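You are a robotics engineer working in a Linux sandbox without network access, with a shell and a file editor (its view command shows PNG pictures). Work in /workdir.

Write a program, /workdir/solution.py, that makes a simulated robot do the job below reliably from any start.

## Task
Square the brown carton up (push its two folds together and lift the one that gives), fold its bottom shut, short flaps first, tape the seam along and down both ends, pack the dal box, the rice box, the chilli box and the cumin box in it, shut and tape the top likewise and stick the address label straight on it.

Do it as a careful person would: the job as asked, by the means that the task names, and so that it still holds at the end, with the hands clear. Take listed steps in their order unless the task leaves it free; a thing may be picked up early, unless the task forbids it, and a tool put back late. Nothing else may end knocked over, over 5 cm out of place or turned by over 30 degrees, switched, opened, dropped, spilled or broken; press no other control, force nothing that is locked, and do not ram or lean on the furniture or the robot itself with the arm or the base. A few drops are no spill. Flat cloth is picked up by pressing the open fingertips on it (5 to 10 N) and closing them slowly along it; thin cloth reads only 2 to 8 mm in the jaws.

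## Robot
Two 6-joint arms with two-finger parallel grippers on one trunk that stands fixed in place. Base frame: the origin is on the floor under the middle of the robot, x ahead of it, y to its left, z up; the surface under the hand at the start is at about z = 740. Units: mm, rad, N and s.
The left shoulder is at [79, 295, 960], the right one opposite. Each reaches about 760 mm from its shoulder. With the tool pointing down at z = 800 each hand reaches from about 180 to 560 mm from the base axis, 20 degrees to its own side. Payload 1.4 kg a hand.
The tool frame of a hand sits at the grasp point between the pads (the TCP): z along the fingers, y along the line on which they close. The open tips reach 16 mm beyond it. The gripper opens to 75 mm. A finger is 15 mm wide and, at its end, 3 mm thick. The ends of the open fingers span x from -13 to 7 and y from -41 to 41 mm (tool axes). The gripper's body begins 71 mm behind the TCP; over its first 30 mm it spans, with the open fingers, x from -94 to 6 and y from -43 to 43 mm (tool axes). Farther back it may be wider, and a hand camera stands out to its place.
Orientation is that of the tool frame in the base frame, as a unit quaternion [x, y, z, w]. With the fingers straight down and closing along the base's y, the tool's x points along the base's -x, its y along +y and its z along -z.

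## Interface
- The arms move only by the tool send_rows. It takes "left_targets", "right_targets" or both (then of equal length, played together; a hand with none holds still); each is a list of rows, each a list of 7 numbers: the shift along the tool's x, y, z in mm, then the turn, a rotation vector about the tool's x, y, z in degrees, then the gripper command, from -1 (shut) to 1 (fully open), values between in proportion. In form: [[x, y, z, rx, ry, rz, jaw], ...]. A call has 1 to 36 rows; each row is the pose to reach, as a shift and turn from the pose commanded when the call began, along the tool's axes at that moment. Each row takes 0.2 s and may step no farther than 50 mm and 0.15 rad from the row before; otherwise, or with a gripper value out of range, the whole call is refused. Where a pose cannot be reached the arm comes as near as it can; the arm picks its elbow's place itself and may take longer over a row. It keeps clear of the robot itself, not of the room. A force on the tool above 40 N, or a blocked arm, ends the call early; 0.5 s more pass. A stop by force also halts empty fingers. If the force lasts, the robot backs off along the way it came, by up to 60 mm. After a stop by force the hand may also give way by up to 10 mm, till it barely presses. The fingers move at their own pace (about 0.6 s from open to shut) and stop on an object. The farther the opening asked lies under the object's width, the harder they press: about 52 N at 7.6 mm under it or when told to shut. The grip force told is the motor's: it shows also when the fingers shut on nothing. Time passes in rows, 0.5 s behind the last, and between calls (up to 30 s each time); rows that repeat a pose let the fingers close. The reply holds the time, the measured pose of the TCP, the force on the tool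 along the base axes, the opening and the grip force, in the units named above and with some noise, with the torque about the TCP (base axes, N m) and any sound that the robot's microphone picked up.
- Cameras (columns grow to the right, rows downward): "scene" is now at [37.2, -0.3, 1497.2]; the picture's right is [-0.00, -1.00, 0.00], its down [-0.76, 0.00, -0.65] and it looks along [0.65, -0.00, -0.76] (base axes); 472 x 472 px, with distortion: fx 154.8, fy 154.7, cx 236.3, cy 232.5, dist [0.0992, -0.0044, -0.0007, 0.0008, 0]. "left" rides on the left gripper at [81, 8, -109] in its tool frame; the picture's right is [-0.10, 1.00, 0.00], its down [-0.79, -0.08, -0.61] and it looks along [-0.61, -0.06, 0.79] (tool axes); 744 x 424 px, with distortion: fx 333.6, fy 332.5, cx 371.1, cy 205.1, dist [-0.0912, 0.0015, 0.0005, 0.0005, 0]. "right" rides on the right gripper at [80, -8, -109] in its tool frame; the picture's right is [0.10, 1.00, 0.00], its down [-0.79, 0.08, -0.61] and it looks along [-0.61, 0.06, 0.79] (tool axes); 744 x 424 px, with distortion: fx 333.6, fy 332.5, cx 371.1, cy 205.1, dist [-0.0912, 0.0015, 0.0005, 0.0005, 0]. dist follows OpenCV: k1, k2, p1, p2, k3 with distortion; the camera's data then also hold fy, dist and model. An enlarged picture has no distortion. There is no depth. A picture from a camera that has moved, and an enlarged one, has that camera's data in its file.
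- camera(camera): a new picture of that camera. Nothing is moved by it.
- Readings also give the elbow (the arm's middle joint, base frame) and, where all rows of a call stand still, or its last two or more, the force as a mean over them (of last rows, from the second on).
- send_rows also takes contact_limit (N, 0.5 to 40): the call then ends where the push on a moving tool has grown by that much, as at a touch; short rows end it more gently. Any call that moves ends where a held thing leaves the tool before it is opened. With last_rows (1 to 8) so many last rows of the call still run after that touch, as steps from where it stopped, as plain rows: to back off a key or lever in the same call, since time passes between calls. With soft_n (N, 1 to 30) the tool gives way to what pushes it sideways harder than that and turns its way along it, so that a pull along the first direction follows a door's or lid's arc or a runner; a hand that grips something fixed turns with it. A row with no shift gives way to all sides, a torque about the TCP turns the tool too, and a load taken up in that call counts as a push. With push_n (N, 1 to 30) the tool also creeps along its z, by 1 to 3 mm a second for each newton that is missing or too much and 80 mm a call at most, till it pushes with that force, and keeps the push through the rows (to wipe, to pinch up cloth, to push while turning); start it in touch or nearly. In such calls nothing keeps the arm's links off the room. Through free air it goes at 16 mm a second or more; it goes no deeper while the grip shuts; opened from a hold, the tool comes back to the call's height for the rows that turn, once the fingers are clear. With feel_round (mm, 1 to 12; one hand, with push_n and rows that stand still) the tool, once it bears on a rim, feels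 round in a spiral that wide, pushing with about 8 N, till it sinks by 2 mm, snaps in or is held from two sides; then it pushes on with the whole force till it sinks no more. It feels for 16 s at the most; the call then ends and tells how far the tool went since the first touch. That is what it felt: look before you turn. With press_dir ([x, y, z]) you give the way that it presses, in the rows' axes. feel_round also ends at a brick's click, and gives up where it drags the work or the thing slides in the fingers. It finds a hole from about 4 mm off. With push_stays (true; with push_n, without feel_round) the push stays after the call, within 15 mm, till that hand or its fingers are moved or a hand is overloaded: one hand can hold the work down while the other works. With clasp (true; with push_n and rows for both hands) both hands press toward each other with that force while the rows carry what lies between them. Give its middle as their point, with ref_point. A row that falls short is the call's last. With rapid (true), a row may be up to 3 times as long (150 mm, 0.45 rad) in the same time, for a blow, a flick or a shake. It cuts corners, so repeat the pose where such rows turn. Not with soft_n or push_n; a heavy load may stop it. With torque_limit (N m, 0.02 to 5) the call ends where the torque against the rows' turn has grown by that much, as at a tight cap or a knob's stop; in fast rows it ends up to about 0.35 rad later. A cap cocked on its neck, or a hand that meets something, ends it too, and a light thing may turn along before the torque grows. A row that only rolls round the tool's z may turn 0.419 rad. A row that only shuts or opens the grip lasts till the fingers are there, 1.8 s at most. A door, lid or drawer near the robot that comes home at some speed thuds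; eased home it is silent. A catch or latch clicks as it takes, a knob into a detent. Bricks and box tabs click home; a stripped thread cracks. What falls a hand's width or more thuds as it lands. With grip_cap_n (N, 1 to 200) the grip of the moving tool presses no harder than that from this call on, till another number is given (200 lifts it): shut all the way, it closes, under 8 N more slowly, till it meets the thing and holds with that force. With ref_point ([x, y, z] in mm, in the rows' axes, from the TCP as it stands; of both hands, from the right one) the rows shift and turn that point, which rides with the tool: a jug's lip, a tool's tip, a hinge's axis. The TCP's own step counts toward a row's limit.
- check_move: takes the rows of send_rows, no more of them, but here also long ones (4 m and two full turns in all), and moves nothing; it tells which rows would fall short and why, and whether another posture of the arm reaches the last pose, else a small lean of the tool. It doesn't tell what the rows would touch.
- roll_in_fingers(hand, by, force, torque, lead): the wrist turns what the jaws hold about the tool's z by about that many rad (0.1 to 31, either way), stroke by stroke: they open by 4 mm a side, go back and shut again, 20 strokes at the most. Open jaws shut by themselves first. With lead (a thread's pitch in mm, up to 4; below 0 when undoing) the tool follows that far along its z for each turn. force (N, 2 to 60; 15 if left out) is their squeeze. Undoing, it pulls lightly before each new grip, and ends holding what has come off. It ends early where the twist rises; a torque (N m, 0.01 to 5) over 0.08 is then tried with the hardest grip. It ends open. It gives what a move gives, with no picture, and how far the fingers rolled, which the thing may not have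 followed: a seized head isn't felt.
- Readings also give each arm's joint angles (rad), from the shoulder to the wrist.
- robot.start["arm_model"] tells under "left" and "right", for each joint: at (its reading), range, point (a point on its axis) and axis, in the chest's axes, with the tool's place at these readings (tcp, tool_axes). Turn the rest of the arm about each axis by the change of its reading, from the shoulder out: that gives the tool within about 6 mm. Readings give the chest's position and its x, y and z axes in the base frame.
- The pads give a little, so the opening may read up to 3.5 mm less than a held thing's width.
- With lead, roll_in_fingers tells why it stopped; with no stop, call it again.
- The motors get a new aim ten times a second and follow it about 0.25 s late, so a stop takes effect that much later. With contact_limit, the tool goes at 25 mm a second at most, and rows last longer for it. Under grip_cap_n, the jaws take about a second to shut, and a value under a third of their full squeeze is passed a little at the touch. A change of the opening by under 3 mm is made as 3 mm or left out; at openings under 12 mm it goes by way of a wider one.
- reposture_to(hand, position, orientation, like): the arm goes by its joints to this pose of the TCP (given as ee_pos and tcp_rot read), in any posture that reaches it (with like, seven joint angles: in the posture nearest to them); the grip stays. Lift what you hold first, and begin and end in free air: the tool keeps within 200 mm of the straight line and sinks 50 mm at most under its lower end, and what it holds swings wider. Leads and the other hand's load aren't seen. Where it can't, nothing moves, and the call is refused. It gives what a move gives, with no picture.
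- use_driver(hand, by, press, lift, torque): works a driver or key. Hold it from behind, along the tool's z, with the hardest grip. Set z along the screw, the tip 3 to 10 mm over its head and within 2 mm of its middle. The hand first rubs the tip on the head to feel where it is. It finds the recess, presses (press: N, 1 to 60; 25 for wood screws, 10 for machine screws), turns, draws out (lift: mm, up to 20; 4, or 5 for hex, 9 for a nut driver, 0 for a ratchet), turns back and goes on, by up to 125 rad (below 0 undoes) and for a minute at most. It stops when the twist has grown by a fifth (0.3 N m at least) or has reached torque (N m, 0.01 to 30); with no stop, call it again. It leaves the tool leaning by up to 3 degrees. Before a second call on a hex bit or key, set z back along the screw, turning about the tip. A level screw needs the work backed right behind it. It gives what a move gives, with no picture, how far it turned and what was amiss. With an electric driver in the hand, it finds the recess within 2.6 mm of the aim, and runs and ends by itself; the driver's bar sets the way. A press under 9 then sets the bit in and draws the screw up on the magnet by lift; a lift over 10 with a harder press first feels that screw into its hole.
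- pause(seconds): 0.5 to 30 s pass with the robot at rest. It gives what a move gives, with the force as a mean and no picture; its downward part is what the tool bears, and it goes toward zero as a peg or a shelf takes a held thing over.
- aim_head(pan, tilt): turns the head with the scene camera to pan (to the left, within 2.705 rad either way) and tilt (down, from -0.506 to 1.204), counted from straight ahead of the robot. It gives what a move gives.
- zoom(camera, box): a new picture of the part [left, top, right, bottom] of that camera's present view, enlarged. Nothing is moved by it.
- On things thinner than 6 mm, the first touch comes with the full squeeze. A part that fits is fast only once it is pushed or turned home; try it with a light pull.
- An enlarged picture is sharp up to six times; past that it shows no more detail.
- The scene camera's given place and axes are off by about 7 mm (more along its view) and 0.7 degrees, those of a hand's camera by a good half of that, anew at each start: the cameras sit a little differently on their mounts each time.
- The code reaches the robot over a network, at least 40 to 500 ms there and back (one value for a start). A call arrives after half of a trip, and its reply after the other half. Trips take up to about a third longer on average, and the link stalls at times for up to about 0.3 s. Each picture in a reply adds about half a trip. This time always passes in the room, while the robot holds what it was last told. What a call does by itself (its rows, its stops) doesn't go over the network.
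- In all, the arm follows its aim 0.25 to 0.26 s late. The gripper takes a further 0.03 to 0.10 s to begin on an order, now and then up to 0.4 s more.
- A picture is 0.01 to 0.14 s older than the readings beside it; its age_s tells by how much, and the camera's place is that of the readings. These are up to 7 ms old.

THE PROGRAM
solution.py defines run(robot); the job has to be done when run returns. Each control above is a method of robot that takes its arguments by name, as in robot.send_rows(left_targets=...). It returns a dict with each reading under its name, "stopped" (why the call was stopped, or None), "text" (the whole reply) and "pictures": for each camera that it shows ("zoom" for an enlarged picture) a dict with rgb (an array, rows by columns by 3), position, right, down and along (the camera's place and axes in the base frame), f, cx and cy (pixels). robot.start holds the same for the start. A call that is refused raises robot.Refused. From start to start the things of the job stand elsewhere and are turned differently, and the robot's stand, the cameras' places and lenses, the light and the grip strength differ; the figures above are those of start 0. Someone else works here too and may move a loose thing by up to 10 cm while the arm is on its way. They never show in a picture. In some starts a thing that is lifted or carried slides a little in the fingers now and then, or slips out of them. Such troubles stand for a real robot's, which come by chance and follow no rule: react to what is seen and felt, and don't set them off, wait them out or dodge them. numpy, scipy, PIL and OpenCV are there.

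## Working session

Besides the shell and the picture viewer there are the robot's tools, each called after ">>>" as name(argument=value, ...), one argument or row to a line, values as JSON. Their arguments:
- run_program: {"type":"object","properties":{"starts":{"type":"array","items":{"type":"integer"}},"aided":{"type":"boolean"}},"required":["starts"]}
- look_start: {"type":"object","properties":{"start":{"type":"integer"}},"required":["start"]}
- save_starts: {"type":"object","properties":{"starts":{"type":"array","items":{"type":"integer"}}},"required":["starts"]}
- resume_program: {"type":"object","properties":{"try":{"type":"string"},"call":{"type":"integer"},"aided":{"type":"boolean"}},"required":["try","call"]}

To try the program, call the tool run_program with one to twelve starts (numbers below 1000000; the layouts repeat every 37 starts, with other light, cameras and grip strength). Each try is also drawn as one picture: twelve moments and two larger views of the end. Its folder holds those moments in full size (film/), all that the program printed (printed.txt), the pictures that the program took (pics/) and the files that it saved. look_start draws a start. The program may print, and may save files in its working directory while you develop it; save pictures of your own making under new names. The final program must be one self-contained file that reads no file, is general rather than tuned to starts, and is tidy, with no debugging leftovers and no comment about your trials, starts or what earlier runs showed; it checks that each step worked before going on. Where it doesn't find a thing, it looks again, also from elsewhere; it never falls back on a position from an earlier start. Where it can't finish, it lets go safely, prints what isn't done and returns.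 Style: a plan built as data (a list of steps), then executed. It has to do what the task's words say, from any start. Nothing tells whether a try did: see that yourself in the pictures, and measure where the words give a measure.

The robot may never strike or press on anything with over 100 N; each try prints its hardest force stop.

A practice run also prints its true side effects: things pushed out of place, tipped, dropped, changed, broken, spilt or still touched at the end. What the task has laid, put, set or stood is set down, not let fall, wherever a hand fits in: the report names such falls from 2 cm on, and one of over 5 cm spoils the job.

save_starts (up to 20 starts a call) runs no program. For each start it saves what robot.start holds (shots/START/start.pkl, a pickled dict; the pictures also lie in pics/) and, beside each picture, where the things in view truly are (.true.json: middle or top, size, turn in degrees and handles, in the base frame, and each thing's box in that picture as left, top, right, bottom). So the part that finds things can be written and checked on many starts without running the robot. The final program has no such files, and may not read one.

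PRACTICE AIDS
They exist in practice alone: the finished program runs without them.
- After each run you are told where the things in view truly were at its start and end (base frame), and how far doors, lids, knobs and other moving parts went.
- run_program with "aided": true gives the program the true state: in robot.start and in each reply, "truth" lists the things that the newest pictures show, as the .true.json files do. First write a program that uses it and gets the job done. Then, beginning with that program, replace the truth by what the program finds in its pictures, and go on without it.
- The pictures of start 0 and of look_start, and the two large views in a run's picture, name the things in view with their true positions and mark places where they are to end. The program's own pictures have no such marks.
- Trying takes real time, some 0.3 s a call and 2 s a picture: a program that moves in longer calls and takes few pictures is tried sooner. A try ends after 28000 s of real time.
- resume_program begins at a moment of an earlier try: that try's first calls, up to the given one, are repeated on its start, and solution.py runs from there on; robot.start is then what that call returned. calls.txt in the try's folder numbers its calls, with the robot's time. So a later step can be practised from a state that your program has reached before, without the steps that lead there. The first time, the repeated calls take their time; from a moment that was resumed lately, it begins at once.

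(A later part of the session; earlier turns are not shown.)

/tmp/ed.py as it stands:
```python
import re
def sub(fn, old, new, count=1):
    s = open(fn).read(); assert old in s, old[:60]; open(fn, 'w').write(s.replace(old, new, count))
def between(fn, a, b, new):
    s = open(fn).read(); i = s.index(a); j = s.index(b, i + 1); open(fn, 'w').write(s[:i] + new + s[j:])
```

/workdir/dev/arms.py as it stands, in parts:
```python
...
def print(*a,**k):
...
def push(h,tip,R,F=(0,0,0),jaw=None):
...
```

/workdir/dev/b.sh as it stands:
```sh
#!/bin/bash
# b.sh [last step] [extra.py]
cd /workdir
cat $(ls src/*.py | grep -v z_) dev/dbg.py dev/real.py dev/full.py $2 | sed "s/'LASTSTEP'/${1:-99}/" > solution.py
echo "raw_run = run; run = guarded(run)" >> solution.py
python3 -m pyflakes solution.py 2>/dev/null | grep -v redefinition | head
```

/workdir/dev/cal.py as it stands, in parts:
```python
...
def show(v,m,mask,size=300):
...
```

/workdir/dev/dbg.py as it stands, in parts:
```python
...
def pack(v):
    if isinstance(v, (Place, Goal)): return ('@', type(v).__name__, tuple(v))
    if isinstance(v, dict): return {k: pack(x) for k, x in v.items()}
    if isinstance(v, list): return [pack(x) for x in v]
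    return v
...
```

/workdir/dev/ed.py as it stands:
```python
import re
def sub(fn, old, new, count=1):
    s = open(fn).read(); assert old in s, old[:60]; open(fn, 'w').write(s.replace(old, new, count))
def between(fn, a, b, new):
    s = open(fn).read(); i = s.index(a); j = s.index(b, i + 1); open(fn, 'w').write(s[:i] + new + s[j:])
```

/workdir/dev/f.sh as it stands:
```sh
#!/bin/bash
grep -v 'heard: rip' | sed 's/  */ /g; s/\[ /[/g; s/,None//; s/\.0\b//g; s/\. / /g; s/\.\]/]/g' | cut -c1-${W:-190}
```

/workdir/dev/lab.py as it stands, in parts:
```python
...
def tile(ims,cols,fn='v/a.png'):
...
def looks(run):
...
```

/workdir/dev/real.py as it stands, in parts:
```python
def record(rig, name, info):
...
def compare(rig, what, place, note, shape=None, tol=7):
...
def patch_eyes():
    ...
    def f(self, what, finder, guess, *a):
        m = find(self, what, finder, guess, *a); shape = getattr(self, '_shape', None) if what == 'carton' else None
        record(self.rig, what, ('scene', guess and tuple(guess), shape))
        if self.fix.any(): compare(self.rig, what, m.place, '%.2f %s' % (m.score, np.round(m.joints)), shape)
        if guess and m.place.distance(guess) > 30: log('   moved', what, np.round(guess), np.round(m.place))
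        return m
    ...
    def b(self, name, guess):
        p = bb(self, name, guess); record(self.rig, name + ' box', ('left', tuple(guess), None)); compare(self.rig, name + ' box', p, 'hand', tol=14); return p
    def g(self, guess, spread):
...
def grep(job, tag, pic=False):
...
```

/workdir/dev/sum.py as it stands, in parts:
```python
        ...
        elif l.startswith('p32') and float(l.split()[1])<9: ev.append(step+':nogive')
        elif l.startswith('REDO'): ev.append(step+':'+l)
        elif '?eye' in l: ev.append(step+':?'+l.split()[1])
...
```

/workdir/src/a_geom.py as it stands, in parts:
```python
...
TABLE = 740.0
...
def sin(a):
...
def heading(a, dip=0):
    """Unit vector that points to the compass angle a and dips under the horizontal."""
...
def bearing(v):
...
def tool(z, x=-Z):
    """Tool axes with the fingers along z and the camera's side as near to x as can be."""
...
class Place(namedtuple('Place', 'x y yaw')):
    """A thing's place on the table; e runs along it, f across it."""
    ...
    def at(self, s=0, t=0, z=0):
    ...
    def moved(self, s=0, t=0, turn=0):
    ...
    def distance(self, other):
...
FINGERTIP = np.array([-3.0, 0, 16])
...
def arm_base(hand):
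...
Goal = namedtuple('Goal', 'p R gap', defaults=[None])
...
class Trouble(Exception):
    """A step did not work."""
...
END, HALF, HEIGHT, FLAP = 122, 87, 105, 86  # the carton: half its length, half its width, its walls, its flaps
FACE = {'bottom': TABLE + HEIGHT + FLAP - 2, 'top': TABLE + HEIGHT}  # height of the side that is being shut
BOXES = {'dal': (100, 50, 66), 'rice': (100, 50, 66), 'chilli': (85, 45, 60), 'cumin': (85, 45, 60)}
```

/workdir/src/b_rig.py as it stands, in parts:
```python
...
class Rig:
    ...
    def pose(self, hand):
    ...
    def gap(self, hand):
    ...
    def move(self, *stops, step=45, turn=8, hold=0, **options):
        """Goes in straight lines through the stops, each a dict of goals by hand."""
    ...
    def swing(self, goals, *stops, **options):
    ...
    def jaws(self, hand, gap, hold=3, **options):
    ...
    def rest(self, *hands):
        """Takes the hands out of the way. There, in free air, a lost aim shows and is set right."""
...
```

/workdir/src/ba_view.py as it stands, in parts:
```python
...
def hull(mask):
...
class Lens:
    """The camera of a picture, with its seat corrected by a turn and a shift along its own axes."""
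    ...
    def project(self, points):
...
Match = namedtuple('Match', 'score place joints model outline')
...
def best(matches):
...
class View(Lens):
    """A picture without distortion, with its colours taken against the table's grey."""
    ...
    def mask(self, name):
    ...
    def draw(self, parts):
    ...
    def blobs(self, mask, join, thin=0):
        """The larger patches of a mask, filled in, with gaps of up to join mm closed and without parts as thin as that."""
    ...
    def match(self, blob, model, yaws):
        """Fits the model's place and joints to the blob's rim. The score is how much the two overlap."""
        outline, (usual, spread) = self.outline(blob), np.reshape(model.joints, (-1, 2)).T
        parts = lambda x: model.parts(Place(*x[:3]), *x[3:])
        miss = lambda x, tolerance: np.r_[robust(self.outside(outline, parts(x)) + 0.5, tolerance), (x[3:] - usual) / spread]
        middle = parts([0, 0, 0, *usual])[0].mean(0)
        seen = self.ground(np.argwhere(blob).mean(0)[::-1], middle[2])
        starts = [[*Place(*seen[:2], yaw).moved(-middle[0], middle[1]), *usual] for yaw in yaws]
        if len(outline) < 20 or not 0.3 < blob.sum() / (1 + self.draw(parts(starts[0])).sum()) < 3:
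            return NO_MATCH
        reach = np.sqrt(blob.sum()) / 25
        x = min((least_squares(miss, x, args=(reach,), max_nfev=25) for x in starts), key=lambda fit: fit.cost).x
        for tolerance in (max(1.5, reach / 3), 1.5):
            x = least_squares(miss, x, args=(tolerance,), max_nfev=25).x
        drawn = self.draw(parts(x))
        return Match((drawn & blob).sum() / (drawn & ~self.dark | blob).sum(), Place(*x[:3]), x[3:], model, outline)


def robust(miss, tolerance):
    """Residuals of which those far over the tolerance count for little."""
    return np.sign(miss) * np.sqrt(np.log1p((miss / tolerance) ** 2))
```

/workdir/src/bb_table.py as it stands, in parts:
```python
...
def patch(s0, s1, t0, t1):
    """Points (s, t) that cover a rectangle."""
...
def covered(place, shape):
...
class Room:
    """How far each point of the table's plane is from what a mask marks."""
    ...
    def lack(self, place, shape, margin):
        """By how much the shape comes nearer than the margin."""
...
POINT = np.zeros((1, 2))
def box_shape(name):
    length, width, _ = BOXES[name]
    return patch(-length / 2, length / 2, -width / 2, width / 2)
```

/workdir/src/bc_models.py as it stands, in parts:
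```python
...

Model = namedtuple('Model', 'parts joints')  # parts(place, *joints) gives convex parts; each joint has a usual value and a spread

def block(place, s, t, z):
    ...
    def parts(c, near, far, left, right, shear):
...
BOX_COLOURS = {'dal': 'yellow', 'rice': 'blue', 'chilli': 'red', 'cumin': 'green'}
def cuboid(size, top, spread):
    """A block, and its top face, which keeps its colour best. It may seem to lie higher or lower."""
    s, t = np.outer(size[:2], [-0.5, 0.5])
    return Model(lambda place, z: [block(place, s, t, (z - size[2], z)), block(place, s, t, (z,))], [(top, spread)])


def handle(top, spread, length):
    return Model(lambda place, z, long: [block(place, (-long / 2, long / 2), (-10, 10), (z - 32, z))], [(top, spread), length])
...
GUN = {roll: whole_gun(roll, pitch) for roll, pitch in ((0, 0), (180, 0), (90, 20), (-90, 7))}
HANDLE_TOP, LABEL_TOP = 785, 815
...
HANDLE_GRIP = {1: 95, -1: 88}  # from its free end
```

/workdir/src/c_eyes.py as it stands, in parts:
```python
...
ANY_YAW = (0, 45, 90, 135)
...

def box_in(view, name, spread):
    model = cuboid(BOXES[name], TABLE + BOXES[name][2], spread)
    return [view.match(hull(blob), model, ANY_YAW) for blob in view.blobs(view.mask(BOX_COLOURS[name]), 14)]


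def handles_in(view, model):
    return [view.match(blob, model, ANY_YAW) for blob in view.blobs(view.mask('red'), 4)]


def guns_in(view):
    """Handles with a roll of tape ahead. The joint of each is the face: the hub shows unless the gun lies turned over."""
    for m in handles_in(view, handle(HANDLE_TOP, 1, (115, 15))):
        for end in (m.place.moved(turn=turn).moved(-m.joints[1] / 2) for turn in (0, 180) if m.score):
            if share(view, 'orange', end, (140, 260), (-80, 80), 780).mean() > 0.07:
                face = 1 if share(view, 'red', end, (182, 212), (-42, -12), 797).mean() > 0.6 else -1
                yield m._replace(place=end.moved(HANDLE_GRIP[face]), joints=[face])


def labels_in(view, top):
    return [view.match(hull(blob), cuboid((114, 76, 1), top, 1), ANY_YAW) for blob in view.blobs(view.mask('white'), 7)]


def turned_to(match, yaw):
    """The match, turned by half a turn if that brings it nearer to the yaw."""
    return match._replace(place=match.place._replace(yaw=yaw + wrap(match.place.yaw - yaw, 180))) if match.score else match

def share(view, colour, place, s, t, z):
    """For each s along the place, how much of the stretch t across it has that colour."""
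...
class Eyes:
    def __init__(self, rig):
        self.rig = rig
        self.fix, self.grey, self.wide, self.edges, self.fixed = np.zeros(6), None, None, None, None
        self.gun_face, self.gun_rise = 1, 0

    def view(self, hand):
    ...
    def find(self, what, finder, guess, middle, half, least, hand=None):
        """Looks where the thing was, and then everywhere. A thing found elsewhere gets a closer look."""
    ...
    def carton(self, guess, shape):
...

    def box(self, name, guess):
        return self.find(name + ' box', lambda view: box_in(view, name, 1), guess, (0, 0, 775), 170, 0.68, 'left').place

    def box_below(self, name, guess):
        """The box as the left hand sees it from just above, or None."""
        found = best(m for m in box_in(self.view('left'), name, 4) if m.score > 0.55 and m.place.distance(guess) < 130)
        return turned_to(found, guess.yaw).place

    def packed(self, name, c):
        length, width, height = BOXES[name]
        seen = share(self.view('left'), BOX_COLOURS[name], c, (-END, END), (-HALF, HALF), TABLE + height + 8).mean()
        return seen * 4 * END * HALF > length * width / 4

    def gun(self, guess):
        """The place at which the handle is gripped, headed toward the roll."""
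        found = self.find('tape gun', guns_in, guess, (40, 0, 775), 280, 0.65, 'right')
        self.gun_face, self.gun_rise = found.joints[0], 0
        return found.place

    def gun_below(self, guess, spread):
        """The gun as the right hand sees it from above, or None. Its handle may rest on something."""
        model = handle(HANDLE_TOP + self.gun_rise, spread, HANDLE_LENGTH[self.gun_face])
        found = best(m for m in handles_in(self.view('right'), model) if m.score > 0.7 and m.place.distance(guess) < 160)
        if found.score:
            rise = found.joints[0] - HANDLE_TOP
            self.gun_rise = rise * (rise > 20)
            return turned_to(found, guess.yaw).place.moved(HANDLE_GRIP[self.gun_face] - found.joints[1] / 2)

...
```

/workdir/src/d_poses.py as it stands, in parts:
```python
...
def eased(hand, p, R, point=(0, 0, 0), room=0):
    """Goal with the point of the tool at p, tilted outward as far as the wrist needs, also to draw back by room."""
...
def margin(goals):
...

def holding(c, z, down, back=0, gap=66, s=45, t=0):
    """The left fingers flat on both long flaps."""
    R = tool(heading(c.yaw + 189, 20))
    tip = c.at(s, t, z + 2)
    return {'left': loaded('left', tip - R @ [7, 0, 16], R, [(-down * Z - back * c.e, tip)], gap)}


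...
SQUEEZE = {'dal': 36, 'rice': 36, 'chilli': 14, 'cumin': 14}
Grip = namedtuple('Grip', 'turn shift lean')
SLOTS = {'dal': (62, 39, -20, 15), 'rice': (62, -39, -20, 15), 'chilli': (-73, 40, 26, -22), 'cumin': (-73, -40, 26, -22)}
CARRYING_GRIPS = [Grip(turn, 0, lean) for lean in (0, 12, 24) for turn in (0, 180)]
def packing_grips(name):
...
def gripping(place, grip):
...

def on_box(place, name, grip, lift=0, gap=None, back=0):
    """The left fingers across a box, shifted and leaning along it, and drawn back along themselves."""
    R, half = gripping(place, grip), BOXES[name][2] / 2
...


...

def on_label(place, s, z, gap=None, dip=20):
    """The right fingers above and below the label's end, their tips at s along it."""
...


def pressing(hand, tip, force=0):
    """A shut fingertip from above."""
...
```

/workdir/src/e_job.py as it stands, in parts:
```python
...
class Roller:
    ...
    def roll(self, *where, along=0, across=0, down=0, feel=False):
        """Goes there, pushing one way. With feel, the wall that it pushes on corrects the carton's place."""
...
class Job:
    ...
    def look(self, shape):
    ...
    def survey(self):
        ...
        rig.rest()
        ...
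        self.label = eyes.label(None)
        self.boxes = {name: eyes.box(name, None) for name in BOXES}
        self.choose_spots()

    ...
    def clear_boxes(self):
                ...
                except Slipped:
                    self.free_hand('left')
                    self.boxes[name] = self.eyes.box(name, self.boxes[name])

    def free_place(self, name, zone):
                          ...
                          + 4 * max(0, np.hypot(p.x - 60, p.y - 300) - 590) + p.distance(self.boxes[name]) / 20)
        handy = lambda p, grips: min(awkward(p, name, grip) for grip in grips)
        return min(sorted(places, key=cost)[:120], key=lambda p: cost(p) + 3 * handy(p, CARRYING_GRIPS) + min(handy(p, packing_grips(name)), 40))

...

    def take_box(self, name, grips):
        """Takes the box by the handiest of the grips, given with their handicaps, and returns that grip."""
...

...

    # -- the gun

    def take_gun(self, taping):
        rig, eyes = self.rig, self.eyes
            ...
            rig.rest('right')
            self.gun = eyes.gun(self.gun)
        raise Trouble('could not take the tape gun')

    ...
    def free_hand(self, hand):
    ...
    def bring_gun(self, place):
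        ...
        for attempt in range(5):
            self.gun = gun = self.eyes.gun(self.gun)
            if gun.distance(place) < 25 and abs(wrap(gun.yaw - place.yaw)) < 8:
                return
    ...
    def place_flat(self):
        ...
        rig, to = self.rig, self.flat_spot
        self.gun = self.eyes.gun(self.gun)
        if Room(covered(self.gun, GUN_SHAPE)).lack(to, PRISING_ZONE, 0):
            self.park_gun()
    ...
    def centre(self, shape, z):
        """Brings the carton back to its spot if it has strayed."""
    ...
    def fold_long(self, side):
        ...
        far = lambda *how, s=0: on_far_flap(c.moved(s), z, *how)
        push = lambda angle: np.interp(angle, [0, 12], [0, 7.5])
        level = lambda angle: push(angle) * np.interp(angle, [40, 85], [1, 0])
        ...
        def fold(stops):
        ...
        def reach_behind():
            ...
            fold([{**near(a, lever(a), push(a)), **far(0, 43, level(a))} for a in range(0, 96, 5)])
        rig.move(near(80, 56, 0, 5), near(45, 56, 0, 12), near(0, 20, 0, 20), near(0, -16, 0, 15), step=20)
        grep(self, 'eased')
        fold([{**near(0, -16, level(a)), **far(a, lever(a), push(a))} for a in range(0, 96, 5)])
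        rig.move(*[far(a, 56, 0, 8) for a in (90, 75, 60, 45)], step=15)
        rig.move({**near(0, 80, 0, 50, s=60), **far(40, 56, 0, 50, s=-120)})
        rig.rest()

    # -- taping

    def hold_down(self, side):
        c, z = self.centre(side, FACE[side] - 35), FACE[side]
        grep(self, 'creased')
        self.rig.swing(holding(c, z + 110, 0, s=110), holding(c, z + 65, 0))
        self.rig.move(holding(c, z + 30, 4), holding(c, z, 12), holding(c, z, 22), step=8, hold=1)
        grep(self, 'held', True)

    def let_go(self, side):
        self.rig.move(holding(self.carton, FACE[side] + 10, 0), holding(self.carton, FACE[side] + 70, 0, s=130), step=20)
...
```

```bash
cd /workdir && python3 - <<'E'
exec(open('dev/ed.py').read())
between('src/c_eyes.py','def box_in','def handles_in','''def box_in(view, name, spread):
    """The box as it stands, or, less likely, as it has fallen on its side or its end."""
    length, width, height = BOXES[name]
    for blob in view.blobs(view.mask(BOX_COLOURS[name]), 14):
        for size, odds in (((length, width, height), 1), ((length, height, width), 0.93), ((height, width, length), 0.93)):
            m = view.match(hull(blob), cuboid(size, TABLE + size[2], spread), ANY_YAW)
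            yield m._replace(score=m.score * odds, joints=Box(name, *size))


''')
between('src/c_eyes.py','def guns_in','def labels_in','''def guns_in(view):
    """Handles with a roll of tape ahead. The joint of each is how far the gun is turned about its handle."""
    for m in handles_in(view, handle(HANDLE_TOP, 1, (115, 15))):
        for end in (m.place.moved(turn=turn).moved(-m.joints[1] / 2) for turn in (0, 180) if m.score > 0.45):
            if share(view, 'orange', end, (140, 260), (-80, 80), 780).mean() < 0.07:
                continue
            if share(view, 'red', end, (182, 212), (-42, -12), 797).mean() > 0.6:
                yield m._replace(place=end.moved(HANDLE_GRIP[1]), joints=0)
                continue
            grip = view.draw(m.model.parts(m.place, *m.joints))
            for blob in (b for b in view.blobs(view.mask('orange') | view.mask('red'), 30) if (b & grip).any()):
                fit = best(view.match(blob, GUN[roll], [end.yaw])._replace(joints=roll) for roll in (180, 90, -90))
                yield m._replace(place=end.moved(HANDLE_GRIP[-1]), joints=180) if fit.joints == 180 else fit


''')
between('src/c_eyes.py','    def box(self','    def gun_below','''    def box(self, name, guess):
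        """The place of the box, and its size as it lies."""
        found = self.find(name + ' box', lambda view: box_in(view, name, 1), guess, (0, 0, 775), 170, 0.65, 'left')
        return found.place, found.joints

    def box_below(self, name, guess):
        """The same as the left hand sees it from just above, or no place."""
        found = best(m for m in box_in(self.view('left'), name, 4) if m.score > 0.55 and m.place.distance(guess) < 130)
        return turned_to(found, guess.yaw).place, found.joints

    def packed(self, name, c):
        """Looks into the carton with the left hand."""
        length, width, height = BOXES[name]
        self.rig.swing(peering(c), hold=2)
        seen = share(self.view('left'), BOX_COLOURS[name], c, (-END, END), (-HALF, HALF), TABLE + height + 8).mean()
        return seen * 4 * END * HALF > length * width / 4

    def gun(self, guess):
        """The place at which the handle is gripped, headed toward the roll."""
        found = self.find('tape gun', guns_in, guess, (40, 0, 775), 280, 0.62, 'right')
        self.gun_face, self.gun_edge, self.gun_rise = 1 if found.joints == 0 else -1, round(sin(found.joints)), 0
        return found.place

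''')
sub('src/c_eyes.py','self.gun_face, self.gun_rise = 1, 0','self.gun_face, self.gun_edge, self.gun_rise = 1, 0, 0')
sub('src/a_geom.py',"(85, 45, 60)}\n","(85, 45, 60)}\nBox = namedtuple('Box', 'name length width height')\n")
sub('src/bb_table.py','''    length, width, _ = BOXES[name]
    return patch(-length / 2, length / 2, -width / 2, width / 2)''','''    length, width, _ = BOXES[name]
    return patch(-length / 2, length / 2, -width / 2, width / 2)''')
between('src/d_poses.py','def on_box','def on_label','''def on_box(place, box, grip, lift=0, gap=None, back=0):
    """The left fingers across a box, shifted and leaning along it, and drawn back along themselves."""
    R, half = gripping(place, grip), box.height / 2
    middle = R.T @ (-grip.shift * heading(place.yaw + grip.turn) - (half - 13) * Z)
    p, R, _ = eased('left', place.at(z=TABLE + half + lift), R, middle, 45 * (lift < 20))
    return {'left': Goal(p - back * R[:, 2], R, gap)}


def over_slot(c, box, lift, across=1, along=1):
    """The left hand with a box over its place in the carton, or that part of the way there from the carton's middle."""
    s, t, shift, lean = SLOTS[box.name]
    return on_box(c.moved(s * along, t * across), box, Grip(0, shift, lean), lift + 8)


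def peering(c):
    """The left hand's camera over the open carton."""
    return {'left': eased('left', c.at(0, -20, 1125), gripping(c, Grip(0, 0, 15)), (81, 8, -109))._replace(gap=75)}


def awkward(place, box, grip):
    """By how many degrees the left hand has to depart from that grip on the box, or more where it can't reach."""
    goals = on_box(place, box, grip)
    slant = np.degrees(np.arccos(0.9999 * goals['left'].R[:, 2] @ gripping(place, grip)[:, 2]))
    return slant + grip.lean / 10 + 5 * max(0, 3 - margin(goals)) + 5 * max(0, 3 - margin(on_box(place, box, grip, 130)))


''')
E
cat > /tmp/t4.py <<'E'
exec(open('dev/cal.py').read())
for c in (Place(448,41,93),Place(448,-41,81),Place(435,107,103),Place(488,45,93),Place(408,37,93)):
    g=peering(c); p,R,_=g['left']
    pic=dict(position=p+R@[81,8,-109],right=R@[-.1,1,0],down=R@[-.79,-.08,-.61],along=R@[-.61,-.06,.79],f=333,cx=371,cy=205)
    print(np.round(c),p.round(),round(margin(g)),Lens(pic,np.zeros(6)).project(block(c,(-110,110),(-70,70),(810,))).round().tolist(),pic['position'].round())
import collections
st=collections.Counter()
for run in ['077_start2','078_start0','078_start1','078_start3','078_start4','078_start5','078_start6','078_start8','078_start9']:
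    for d in looks(run):
        if d['name'].endswith('box') and d['name'] in d['truth']:
            hand=d['info'][0]!='scene'; v=View(d['pic']) if hand else View(d['pic'],d['fix'],d['grey']); tp=Place(*d['truth'][d['name']]['centre'][:2],0)
            ms=[m for m in box_in(v,d['name'][:-4],4 if hand else 1)]
            k=max(range(len(ms)),key=lambda k:ms[k].score*(ms[k].score>0 and ms[k].place.distance(tp)<100))//3*3
            sc=[m.score for m in ms[k:k+3]]; st[hand,int(np.argmax(sc))]+=1
            if sc[0]-max(sc[1:])<.03: print(run[4:],d['name'],hand,np.round(sc,2))
print(st)
E
time python3 /tmp/t4.py | head -40
```

```text
[448  41  93] [ 500.  -65. 1077.] 4 [[-147.0, -9.0], [137.0, -49.0], [-79707.0, -79010.0], [-388.0, -1471.0]] [ 428.   40. 1125.]
[448 -41  81] [413. -86. 999.] -57 [[340.0, 189.0], [482.0, 177.0], [301.0, -85.0], [491.0, -111.0]] [ 428.  -38. 1125.]
[435 107 103] [ 490.   13. 1055.] 5 [[43.0, 26.0], [246.0, -7.0], [-949.0, -1419.0], [78.0, -787.0]] [ 416.  103. 1125.]
[488  45  93] [ 549.  -61. 1094.] 4 [[-392.0, -29.0], [24.0, -76.0], [-85270.0, -71353.0], [-1669.0, -3291.0]] [ 468.   44. 1125.]
[408  37  93] [ 451.  -70. 1067.] 6 [[-35.0, -4.0], [200.0, -40.0], [-3179.0, -3837.0], [-101.0, -1134.0]] [ 388.   36. 1125.]
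start2 dal box False [0.72 0.69 0.67]
start2 dal box False [0.71 0.68 0.66]
start1 dal box True [0.88 0.87 0.85]
start3 dal box True [0.83 0.79 0.82]
start5 dal box False [0.6  0.6  0.51]
start5 dal box True [0.86 0.86 0.83]
Counter({(False, 0): 76, (True, 0): 35, (False, 1): 1, (True, 1): 1})
real	0m45.788s
user	0m45.886s
sys	0m0.228s
```

```bash
cd /workdir && cat > /tmp/t4.py <<'E'
exec(open('dev/cal.py').read())
ims=[]
for run in ['077_start2','078_start5','078_start1','078_start3']:
    n=0
    for d in looks(run):
        if d['name']=='dal box' and d['name'] in d['truth']:
            hand=d['info'][0]!='scene'
            if hand!=(run[-1] in '13') or n: continue
            v=View(d['pic']) if hand else View(d['pic'],d['fix'],d['grey']); n+=1
            mk=v.mask('yellow'); m=best(v.match(hull(b),cuboid(BOXES['dal'],806,1+3*hand),ANY_YAW) for b in v.blobs(mk,14))
            c=v.project(m.place.at(z=780)).astype(int); r=130 if hand else 110; sl=np.s_[max(0,c[1]-r):c[1]+r,max(0,c[0]-r):c[0]+r]
            ims+=[cv2.resize(d['pic']['rgb'][sl],(200,200)),cv2.resize(show(v,m,mk,v.dark.shape[0])[sl],(200,200))]; print(run,m.score)
tile(ims,4)
E
python3 /tmp/t4.py
```

```text
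077_start2 0.718555258807071
078_start5 0.5973008796240511
078_start1 0.8751151403500267
078_start3 0.8346818395364619
```

View /workdir/v/a.png

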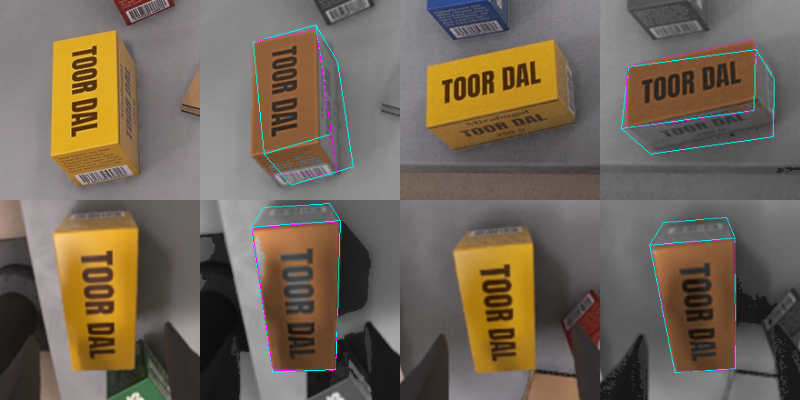

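```bash
cd /workdir && python3 - <<'E'
exec(open('dev/ed.py').read())
between('src/ba_view.py','        drawn = self.draw(parts(x))','def robust','''        drawn, plain = self.draw(parts(x)), self.draw(parts(x)[model.faint:])
        score = np.mean([(drawn & blob).sum() / (wanted & ~self.dark | blob).sum() for wanted in (drawn, plain)])
        return Match(score, Place(*x[:3]), x[3:], model, outline)


''')
sub('src/bc_models.py',"Model = namedtuple('Model', 'parts joints')  # parts(place, *joints) gives convex parts; each joint has a usual value and a spread",
"# parts(place, *joints) gives convex parts, of which the first few may show only faintly; a joint has a usual value and a spread\nModel = namedtuple('Model', 'parts joints faint', defaults=[0])")
sub('src/bc_models.py',"[(top, spread)])\n\n\ndef handle","[(top, spread)], 1)\n\n\ndef handle")
between('src/c_eyes.py','def box_in','def handles_in','''def box_in(view, name, spread, fallen):
    """The box as it stands. One that has fallen may also lie on its side or stand on its end."""
    length, width, height = BOXES[name]
    sizes = [(length, width, height)] + [(length, height, width), (height, width, length)] * fallen
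    for blob, size in product(view.blobs(view.mask(BOX_COLOURS[name]), 14), sizes):
        m = view.match(hull(blob), cuboid(size, TABLE + size[2], spread), ANY_YAW)
        yield m._replace(score=m.score - 0.03 * sizes.index(size) ** 0.1, joints=Box(name, *size))


'''.replace("0.03 * sizes.index(size) ** 0.1","0.03 * (size != sizes[0])"))
sub('src/c_eyes.py',"box_in(view, name, 1), guess, (0, 0, 775), 170, 0.65,","box_in(view, name, 1, name in self.fallen), guess, (0, 0, 775), 170, 0.7,")
sub('src/c_eyes.py',"        found = best(m for m in box_in(self.view('left'), name, 4) if m.score > 0.55 and m.place.distance(guess) < 130)\n",
"        matches = box_in(self.view('left'), name, 4, name in self.fallen)\n        found = best(m for m in matches if m.score > 0.55 and m.place.distance(guess) < 130)\n")
sub('src/c_eyes.py',"self.gun_rise = 1, 0, 0\n","self.gun_rise = 1, 0, 0\n        self.fallen = set()\n")
sub('src/c_eyes.py',"self.rig.swing(peering(c), hold=2)","self.rig.swing(peering(c.at(*SLOTS[name][:2], 1010)), hold=2)")
between('src/d_poses.py','def peering','def awkward','''def peering(p):
    """The open left hand at p, with its camera looking down between the fingers."""
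    return {'left': eased('left', p, tool(heading(bearing(p - arm_base('left')), 54), Z))._replace(gap=75)}


''')
sub('src/d_poses.py','''def pressing(hand''','''def nudging(hand, tip):
    """Shut fingers that point steeply down."""
    return {hand: eased(hand, tip, tool(-Z, heading(bearing(tip - arm_base(hand)))), FINGERTIP)._replace(gap=0)}


def pressing(hand''')
J='src/e_job.py'
sub(J,"{name: eyes.box(name, None) for name in BOXES}","{name: eyes.box(name, None)[0] for name in BOXES}")
sub(J,'''                    self.free_hand('left')
                    self.boxes[name] = self.eyes.box(name, self.boxes[name])
''','''                    self.lost(name)
                    self.find_box(name)
''')
sub(J,"min(awkward(p, name, grip) for grip in grips)\n","min(awkward(p, Box(name, *BOXES[name]), grip) for grip in grips)\n")
between(J,'    def take_box','    # -- the gun','''    def topple(self, hand, start, end):
        """Pushes a thing that has landed on end over, with a fingertip."""
        self.rig.swing(nudging(hand, start + 130 * Z), nudging(hand, start + 40 * Z))
        self.rig.move(nudging(hand, start), nudging(hand, end), step=9, hold=2)
        self.rig.move(nudging(hand, end + 130 * Z))
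        self.rig.rest(hand)

    def lost(self, name):
        self.eyes.fallen.add(name)
        self.free_hand('left')

    def find_box(self, name):
        for attempt in range(3):
            at, box = self.eyes.box(name, self.boxes[name])
            self.boxes[name] = at
            if box.height < box.length:
                return at, box
            way = np.sign(self.eyes.edges.lack(at.moved(-90), POINT, 200) - self.eyes.edges.lack(at.moved(90), POINT, 200) + 0.1)
            self.topple('left', at.at(-65 * way, 0, TABLE + box.height - 12), at.at(35 * way, 0, TABLE + box.height - 12))
        raise Trouble('could not lay the %s box down' % name)

    def take_box(self, name, grips):
        """Takes the box by the handiest of the grips, which have handicaps. Returns the box as it lies and that grip."""
        rig = self.rig
        for attempt in range(5):
            at, box = self.find_box(name)
            grip = min(grips, key=lambda g: awkward(at, box, g) + grips[g](box))
            rig.swing(on_box(at, box, grip, 130, 75), on_box(at, box, grip, 15, back=45), hold=3)
            seen, near = self.eyes.box_below(name, at)
            if seen and seen.distance(at) < 35 and abs(seen.yaw - at.yaw) < 20 and near.height < near.length:
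                self.boxes[name] = seen
                rig.move(on_box(seen, near, grip, back=45), on_box(seen, near, grip), step=15, hold=2)
                rig.jaws('left', 0, hold=5, grip_cap_n=SQUEEZE[name])
                if BOXES[name][1] - 8 < rig.gap('left') < 70:
                    return near, grip
                rig.jaws('left', 75)
                rig.move(on_box(seen, near, grip, back=45))
            rig.move(on_box(at, box, grip, 130))
            rig.rest('left')
        raise Trouble('could not take the %s box' % name)

    def set_box(self, box, grip, to):
        rig = self.rig
        rig.swing(on_box(to, box, grip, 100), on_box(to, box, grip, 25))
        rig.move(on_box(to, box, grip), step=10, hold=1)
        rig.jaws('left', 75)
        rig.move(on_box(to, box, grip, back=45), on_box(to, box, grip, 130))
        self.boxes[box.name] = to
        rig.rest('left')

    def move_box(self, name, to):
        way = lambda box, grip: min((awkward(p, box, grip), p) for p in (to, to.moved(turn=180)))
        box, grip = self.take_box(name, CARRYING_GRIPS, lambda box, grip: way(box, grip)[0])
        self.rig.move(on_box(self.boxes[name], box, grip, 100), step=25)
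        self.set_box(box, grip, way(box, grip)[1])

    def pack(self, name):
        """Brings the box where it can be gripped for its slot, puts it in and sees that it is there."""
        grips, moves = packing_grips(name), 0
        for attempt in range(7):
            c = self.centre('open', FACE['top'] - 35)
            at, box = self.find_box(name)
            try:
                if moves < 2 and min(awkward(at, box, g) for g in grips) > 14:
                    self.move_box(name, self.free_place(name, Room(covered(c, patch(-240, 240, -190, 190)))))
                    moves += 1
                    continue
                self.put_in(*self.take_box(name, grips, lambda box, grip: 0))
            except Slipped:
                self.lost(name)
            packed = self.eyes.packed(name, self.carton)
            self.rig.rest('left')
            if packed:
                del self.boxes[name]
                return
        raise Trouble('the %s box is not in the carton' % name)

    def put_in(self, box, grip):
        """The hand is wider than the box, so it goes down between the flaps before it goes aside to the box's row."""
        rig, at = self.rig, self.boxes[box.name]
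        rig.move(*[on_box(at, box, grip, lift) for lift in (60, 160, 255)], step=25)
        c, width = self.look('open'), rig.gap('left')
        over = lambda *how: over_slot(c, box, *how)
        rig.swing(over(250, 0.3, 0.65), over(200, 0.3, 0.65), hold=1)
        rig.move(over(160, 0.3, 0.65), over(110, 0.6, 0.95), step=15)
        for across, along in ((0.68, 1), (0.4, 0.9), (1, 1), (0.68, 1.15)):
            rig.move(over(95, across, along), over(42, across, along), step=12, hold=2)
            grep(self, 'half')
            if rig.pose('left')[0][2] < rig.aim['left'].p[2] + 13:
                break
            rig.move(over(95, across, along), step=15)
        else:
            rig.move(over(160, 0.3, 0.65), over(250, 0.3, 0.65), step=20)
            rig.swing(on_box(at, box, grip, 255))
            self.set_box(box, grip, at)
            return
        rig.move(over(25), over(0), step=8, hold=2)
        grep(self, 'in')
        rig.jaws('left', min(75, width + 11))
        rig.move(over(40), over(70), over(130, 0.5, 0.75), over(200, 0.3, 0.65), step=20)

''')
sub(J,"def take_box(self, name, grips):","def take_box(self, name, grips, handicap):")
sub(J,"by the handiest of the grips, which have handicaps.","by the handiest of the grips.")
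sub(J,"grips[g](box))","handicap(box, g))")
sub(J,'''    def take_gun(self, taping):''','''    def find_gun(self):
        """A gun that has landed on its edge is pushed over, so that its hub comes up."""
        for attempt in range(4):
            self.gun = gun = self.eyes.gun(self.gun)
            if not self.eyes.gun_edge:
                return gun
            self.topple('right', *(gun.at(110, t * self.eyes.gun_edge, 828) for t in (-62, 35)))
        raise Trouble('could not lay the tape gun flat')

    def take_gun(self, taping):''')
sub(J,"            self.gun = eyes.gun(self.gun)\n        raise","            self.find_gun()\n        raise")
sub(J,"self.gun = gun = self.eyes.gun(self.gun)\n            if gun.distance(place)","gun = self.find_gun()\n            if gun.distance(place)")
sub(J,"        self.gun = self.eyes.gun(self.gun)\n        if Room(covered(self.gun, GUN","        if Room(covered(self.find_gun(), GUN")
sub(J,"push = lambda angle: np.interp(angle, [0, 12], [0, 7.5])","push = lambda angle: np.interp(angle, [0, 12, 65, 95], [0, 7.5, 7.5, 12])")
sub('dev/real.py',"p = bb(self, name, guess); record(self.rig, name + ' box', ('left', tuple(guess), None)); compare(self.rig, name + ' box', p, 'hand', tol=14); return p","p = bb(self, name, guess); record(self.rig, name + ' box', ('left', tuple(guess), None)); compare(self.rig, name + ' box', p[0], 'hand %s' % str(p[1] and p[1][1:]), tol=14); return p")
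sub('dev/real.py',"np.round(m.joints)), shape)","m.joints[1:] if isinstance(m.joints, Box) else np.round(m.joints)), shape)")
sub('dev/dbg.py',"isinstance(v, (Place, Goal))","isinstance(v, (Place, Goal, Box))")
E
grep -n "def hold_down" -A8 src/e_job.py | head -3; dev/b.sh
```

```text
479:    def hold_down(self, side):
480-        c, z = self.centre(side, FACE[side] - 35), FACE[side]
481-        grep(self, 'creased')
```

```bash
cd /workdir && python3 - <<'E'
exec(open('dev/ed.py').read())
J='src/e_job.py'
between(J,"        rig.move(near(80, 56, 0, 5)","    # -- taping",'''        rig.move(near(80, 56, 0, 5), near(45, 56, 0, 12), near(0, 20, 0, 20), near(0, -16, 0, 15), step=20)
        for attempt in range(3):
            grep(self, 'eased')
            fold([{**near(0, -16, level(a)), **far(a, lever(a), push(a))} for a in range(0, 96, 5)])
            rig.move(*[far(a, 56, 0, 8) for a in (90, 75, 60, 45)], step=15)
            rig.move({**near(0, 80, 0, 50, s=60), **far(40, 56, 0, 50, s=-120)})
            rig.rest()
            c = self.look(side)
            grep(self, 'flaps %s' % self.joints[:2].round())
            if self.joints[1] > 32:
                return
            c = self.centre(side, z - 35)
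            rig.swing(near(0, 80, 0, 50, s=60), near(0, -16, 0, 15))
            reach_behind()
        raise Trouble('the long flaps did not fold')

''')
between(J,"        self.rig.swing(holding(c, z + 110","        grep(self, 'held'",'''        t = np.interp(self.joints[1], [30, 50], [12, 0])
        self.rig.swing(holding(c, z + 120, 0, s=110, t=t), holding(c, z + 72, 0, t=t))
        self.rig.move(holding(c, z + 35, 4, t=t), holding(c, z, 12), holding(c, z, 22), step=8, hold=1)
''')
sub('src/d_poses.py',"def holding(c, z, down, back=0, gap=66, s=45, t=0):","def holding(c, z, down, back=0, s=45, t=0):")
sub('src/d_poses.py',"back * c.e, tip)], gap)}","back * c.e, tip)], 70)}")
sub('dev/sum.py',"        elif l.startswith('REDO')","        elif l.startswith('flaps'): ev.append(step+':'+re.sub(r'[ .]+',' ',l.split(' t=')[0][5:]).strip())\n        elif l.startswith('shear'): ev.append(step+':'+l.split(' t=')[0].replace(' ',''))\n        elif l.startswith('REDO')")
E
dev/b.sh; cp -r src src_bak3
```

```text
(no output)
```

>>> run_program(
  starts=[3,6,9],
  aided=true,
)

```text
start 3: the program ran to its end; ended at 451 s after 211 calls; force stops 0; side effects: none; picture: runs/080_start3/film.png
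truly, at the start (base frame, mm): dal box middle [305.0, 189.0, 773.0], turned -86.0 degrees; brown carton inside top [407.0, -42.0, 828.0], turned -100.0 degrees; rice box middle [339.0, 346.0, 773.0], turned -19.0 degrees; chilli box middle [411.0, 143.0, 770.0], turned 146.0 degrees; cumin box middle [564.0, 138.0, 770.0], turned -87.0 degrees; address label middle [615.0, -417.0, 815.0], turned -117.0 degrees; brown carton back bottom flap middle [329.0, -201.0, 752.0], turned to 0.0 degrees (shut 90.0, open 0.0); brown carton front bottom flap middle [358.0, -34.0, 742.0], turned to 0.0 degrees (shut 90.0, open 0.0); brown carton left bottom flap middle [368.0, 0.0, 749.0], turned to 0.0 degrees (shut 90.0, open 0.0); brown carton back wall middle [422.0, -217.0, 752.0], turned to 178.0 degrees (shut 90.0, open 0.0); brown carton left wall middle [457.0, -15.0, 749.0], turned to 2.0 degrees (shut 90.0, open 0.0); brown carton back top flap middle [514.0, -233.0, 752.0], turned to 0.0 degrees (shut 90.0, open 0.0); brown carton front top flap middle [543.0, -66.0, 742.0], turned to 0.0 degrees (shut 90.0, open 0.0); brown carton left top flap middle [545.0, -31.0, 749.0], turned to 0.0 degrees (shut 90.0, open 0.0)
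truly, at the end (base frame, mm): brown carton middle [301.0, 1.0, 876.0], turned -74.0 degrees; dal box middle [479.0, 417.0, 773.0], turned 1.0 degrees; brown carton inside top [385.0, 25.0, 921.0], turned -74.0 degrees; rice box middle [341.0, 413.0, 773.0], turned 1.0 degrees; chilli box middle [262.0, 302.0, 770.0], turned -89.0 degrees; cumin box middle [577.0, 401.0, 770.0], turned 90.0 degrees; address label middle [615.0, -417.0, 815.0], turned -117.0 degrees; brown carton left bottom flap middle [363.0, 97.0, 920.0], turned to 93.9 degrees (shut 90.0, open 0.0); brown carton back bottom flap middle [442.0, 34.0, 959.0], turned to 41.5 degrees (shut 90.0, open 0.0); brown carton back wall middle [470.0, 42.0, 876.0], turned to 92.3 degrees (shut 90.0, open 0.0); brown carton left wall middle [353.0, 139.0, 876.0], turned to 87.7 degrees (shut 90.0, open 0.0); brown carton front bottom flap middle [332.0, 10.0, 956.0], turned to 48.3 degrees (shut 90.0, open 0.0); brown carton right bottom flap middle [408.0, -54.0, 920.0], turned to 94.1 degrees (shut 90.0, open 0.0); brown carton back top flap middle [470.0, 42.0, 783.0], turned to -0.6 degrees (shut 90.0, open 0.0); brown carton left top flap middle [353.0, 139.0, 787.0], turned to -0.0 degrees (shut 90.0, open 0.0); brown carton right wall middle [419.0, -96.0, 876.0], turned to 87.7 degrees (shut 90.0, open 0.0)
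truly, parts that move: brown carton back bottom flap turns from 90 (shut) to 0 (open) degrees: 0 at the start, -0.6 to 90.3 on the way, 41.5 at the end; brown carton front bottom flap turns from 90 (shut) to 0 (open) degrees: 0 at the start, -0.6 to 90.6 on the way, 48.3 at the end; brown carton left bottom flap turns from 90 (shut) to 0 (open) degrees: 0 at the start, 0 to 151.1 on the way, 93.9 at the end; brown carton back wall turns from 90 (shut) to 0 (open) degrees: 178 at the start, 45 to 178 on the way, 92.3 at the end; brown carton left wall turns from 90 (shut) to 0 (open) degrees: 2 at the start, 2 to 135 on the way, 87.7 at the end; brown carton back top flap turns from 90 (shut) to 0 (open) degrees: 0 at the start, -10 to 1.9 on the way, -0.6 at the end; brown carton front top flap turns from 90 (shut) to 0 (open) degrees: 0 at the start, -0.4 to 2.7 on the way, 2.2 at the end; brown carton left top flap turns from 90 (shut) to 0 (open) degrees: 0 at the start, 0 to 0 on the way, -0 at the end

start 6: the program ran to its end; ended at 1012 s after 504 calls; force stops 0; side effects: none; picture: runs/080_start6/film.png
truly, at the start (base frame, mm): dal box middle [335.0, 308.0, 773.0], turned -173.0 degrees; brown carton inside top [437.0, -35.0, 828.0], turned -90.0 degrees; rice box middle [403.0, 170.0, 773.0], turned -34.0 degrees; chilli box middle [552.0, 283.0, 770.0], turned -113.0 degrees; cumin box middle [654.0, 306.0, 770.0], turned 78.0 degrees; address label middle [687.0, -395.0, 815.0], turned -90.0 degrees; brown carton back bottom flap middle [388.0, -205.0, 752.0], turned to 0.0 degrees (shut 90.0, open 0.0); brown carton front bottom flap middle [388.0, -35.0, 742.0], turned to 0.0 degrees (shut 90.0, open 0.0); brown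 carton left bottom flap middle [392.0, 0.0, 749.0], turned to 0.0 degrees (shut 90.0, open 0.0); brown carton back wall middle [482.0, -205.0, 752.0], turned to 178.0 degrees (shut 90.0, open 0.0); brown carton left wall middle [482.0, 0.0, 749.0], turned to 2.0 degrees (shut 90.0, open 0.0); brown carton back top flap middle [576.0, -205.0, 752.0], turned to 0.0 degrees (shut 90.0, open 0.0); brown carton front top flap middle [576.0, -35.0, 742.0], turned to 0.0 degrees (shut 90.0, open 0.0); brown carton left top flap middle [572.0, 0.0, 749.0], turned to 0.0 degrees (shut 90.0, open 0.0)
truly, at the end (base frame, mm): brown carton middle [347.0, 20.0, 792.0], turned 80.0 degrees; dal box middle [483.0, 68.0, 780.0], turned 80.0 degrees; brown carton inside top [433.0, 5.0, 748.0], turned 80.0 degrees; rice box middle [416.0, 80.0, 780.0], turned -100.0 degrees; chilli box middle [454.0, -54.0, 777.0], turned -103.0 degrees; cumin box middle [391.0, -44.0, 777.0], turned -99.0 degrees; address label middle [687.0, -395.0, 815.0], turned -90.0 degrees; red tape gun middle [385.0, -508.0, 769.0], turned -105.0 degrees
truly, parts that move: brown carton back bottom flap turns from 90 (shut) to 0 (open) degrees: 0 at the start, -1.5 to 90.3 on the way, 90.2 at the end; brown carton front bottom flap turns from 90 (shut) to 0 (open) degrees: 0 at the start, -1.5 to 90.4 on the way, 90.2 at the end; brown carton left bottom flap turns from 90 (shut) to 0 (open) degrees: 0 at the start, 0 to 151.4 on the way, 89.9 at the end; brown carton back wall turns from 90 (shut) to 0 (open) degrees: 178 at the start, 45 to 178 on the way, 92.3 at the end; brown carton left wall turns from 90 (shut) to 0 (open) degrees: 2 at the start, 2 to 135 on the way, 87.7 at the end; brown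 carton back top flap turns from 90 (shut) to 0 (open) degrees: 0 at the start, -1.5 to 3.6 on the way, 1.5 at the end; brown carton front top flap turns from 90 (shut) to 0 (open) degrees: 0 at the start, -3.6 to 4.1 on the way, -0.9 at the end; brown carton left top flap turns from 90 (shut) to 0 (open) degrees: 0 at the start, -1.4 to 9.6 on the way, -1.4 at the end

start 9: the program ran to its end; ended at 969 s after 451 calls; force stops 1, the hardest at 42 N; side effects: kit carton left top is still touched; kit carton right top is still touched; picture: runs/080_start9/film.png
truly, at the start (base frame, mm): dal box middle [346.0, 324.0, 773.0], turned -54.0 degrees; brown carton inside top [489.0, -52.0, 828.0], turned -110.0 degrees; rice box middle [503.0, 227.0, 773.0], turned 103.0 degrees; chilli box middle [574.0, 116.0, 770.0], turned -179.0 degrees; cumin box middle [598.0, 319.0, 770.0], turned 107.0 degrees; address label middle [731.0, -377.0, 815.0], turned -86.0 degrees; brown carton back bottom flap middle [384.0, -194.0, 752.0], turned to 0.0 degrees (shut 90.0, open 0.0); brown carton right bottom flap middle [375.0, -229.0, 745.0], turned to -0.0 degrees (shut 90.0, open 0.0); brown carton front bottom flap middle [442.0, -35.0, 742.0], turned to 0.0 degrees (shut 90.0, open 0.0); brown carton back wall middle [472.0, -227.0, 752.0], turned to 178.0 degrees (shut 90.0, open 0.0); brown carton left bottom flap middle [458.0, -3.0, 749.0], turned to 0.0 degrees (shut 90.0, open 0.0); brown carton left wall middle [543.0, -35.0, 749.0], turned to 2.0 degrees (shut 90.0, open 0.0); brown carton back top flap middle [560.0, -259.0, 752.0], turned to 0.0 degrees (shut 90.0, open 0.0); brown carton front top flap middle [618.0, -100.0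, 742.0], turned to 0.0 degrees (shut 90.0, open 0.0); brown carton left top flap middle [627.0, -66.0, 749.0], turned to 0.0 degrees (shut 90.0, open 0.0); red tape gun middle [481.0, -462.0, 769.0], turned -1.0 degrees
truly, at the end (base frame, mm): brown carton middle [426.0, -16.0, 792.0], turned 106.0 degrees; dal box middle [531.0, 74.0, 780.0], turned 108.0 degrees; brown carton inside top [510.0, 8.0, 748.0], turned 106.0 degrees; rice box middle [463.0, 56.0, 780.0], turned 108.0 degrees; chilli box middle [565.0, -48.0, 777.0], turned 108.0 degrees; cumin box middle [496.0, -67.0, 777.0], turned 106.0 degrees; address label middle [731.0, -377.0, 815.0], turned -86.0 degrees; brown carton right wall middle [475.0, 129.0, 792.0], turned to 87.8 degrees (shut 90.0, open 0.0); brown carton back top flap middle [594.0, 39.0, 886.0], turned to -3.6 degrees (shut 90.0, open 0.0); brown carton right top flap middle [475.0, 127.0, 882.0], turned to 2.0 degrees (shut 90.0, open 0.0); brown carton left top flap middle [542.0, -104.0, 882.0], turned to 2.1 degrees (shut 90.0, open 0.0); brown carton front top flap middle [429.0, -15.0, 886.0], turned to 3.1 degrees (shut 90.0, open 0.0); brown carton right bottom flap middle [488.0, 87.0, 745.0], turned to 89.8 degrees (shut 90.0, open 0.0); brown carton back wall middle [591.0, 39.0, 792.0], turned to 92.2 degrees (shut 90.0, open 0.0); brown carton left wall middle [543.0, -106.0, 792.0], turned to 87.8 degrees (shut 90.0, open 0.0); brown carton front bottom flap middle [468.0, -4.0, 742.0], turned to 90.0 degrees (shut 90.0, open 0.0)
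truly, parts that move: brown carton back bottom flap turns from 90 (shut) to 0 (open) degrees: 0 at the start, -1.5 to 90.3 on the way, 90.1 at the end; brown carton right bottom flap turns from 90 (shut) to 0 (open) degrees: -0 at the start, -0 to 149.3 on the way, 89.8 at the end; brown carton front bottom flap turns from 90 (shut) to 0 (open) degrees: 0 at the start, -1.4 to 90.3 on the way, 90 at the end; brown carton back wall turns from 90 (shut) to 0 (open) degrees: 178 at the start, 45 to 178 on the way, 92.2 at the end; brown carton left bottom flap turns from 90 (shut) to 0 (open) degrees: 0 at the start, 0 to 149.4 on the way, 89.8 at the end; brown carton left wall turns from 90 (shut) to 0 (open) degrees: 2 at the start, 2 to 135 on the way, 87.8 at the end; brown carton back top flap turns from 90 (shut) to 0 (open) degrees: 0 at the start, -16.9 to 2.7 on the way, -3.6 at the end; brown carton front top flap turns from 90 (shut) to 0 (open) degrees: 0 at the start, 0 to 10.6 on the way, 3.1 at the end
```

```bash
cd /workdir; python3 dev/sum.py 080 520; sed -n '/== 6/,$p' runs/080_start3/dbg.txt | sed 's/l tip.*g[0-9]* //' | W=140 dev/f.sh | head -20
```

```text
3 -> 7 0:sync 4:shear-4 6:[51 46 ] 7:mv-carton 7:slipL@451 7:slipL@Trouble)('a
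6 -> 14 1:sync 1:?dal 3:?tape 4:?cartonx2 4:shear-4 5:?carton 6:[53 45 ] 7:mv-cartonx2 7:bare [ 20 116] 8:mv-cartonx2 11:leant@775 11:leant@777 11:reachx2 11:sync 12:reachx2 12:sync 13:reachx2 13:sync 14:reachx2 14:sync 14:srchx12 14:?cuminx3 14:mv-cumin FAIL Trouble: cannot find the cumin box 
9 -> 15 2:?carton 3:?tapex2 4:?carton 4:shear-5 5:?carton 6:[53 58 ] 7:bare [ 18 116] 9:?tape 9:bare [-116 -102] 11:leant@748 11:reachx2 11:sync 12:mv-rice 12:reachx2 12:sync 13:reachx2 13:sync 14:?cumin 14:reachx2 14:sync 15:STOP@969 15:STOP@a
== 6 fold the long flaps of the bottom call 149 t=298
long t=320 i:([462,30,921],-90) rbf:92.5
eased t=324 i:([462,29,921],-90) rbf:92.5 fbf:52
long t=334 i:([462,28,921],-90) lw:87.7 rbf:92.5 fbf:44.9 ftf:2.7
flaps [51 46] t=345 i:([462,28,921],-90)
== 7 tape one end and half the seam of the bottom call 165 t=348
creased t=348 i:([462,28,921],-90)
held t=362 i:([428,32,921],-81) lw:87.7 lbf:105.2 rbf:92.6 bbf:54.5
 moved carton [468 26 89] [434 31 98]
side t=395 i:([401,32,920],-71) lw:87.7 lbf:106 rbf:92.8 bbf:54.6 btf:-10
 roller true [-0 -37] 942 err [25 2 3]
wall t=408 i:([424,36,921],-64) lw:87.7 lbf:110.6 rbf:92.5 bbf:51.4
 roller true [-143 5] 863 err [16 -4 -5]
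wall t=411 i:([424,36,921],-64) lw:87.7 lbf:110.6 rbf:92.5 bbf:51.4
 roller true [-144 8] 915 err [20 -3 -5]
top t=420 i:([417,37,921],-67) lbf:109 rbf:96.9 bbf:50.2
 roller true [-121 27] 937 err [19 1 -1]
mid t=428 i:([420,42,921],-66) lbf:109 rbf:100.3 bbf:50.2
 roller true [-121 31] 936 err [31 -19 -0]
 ## 432 heard: snap
```

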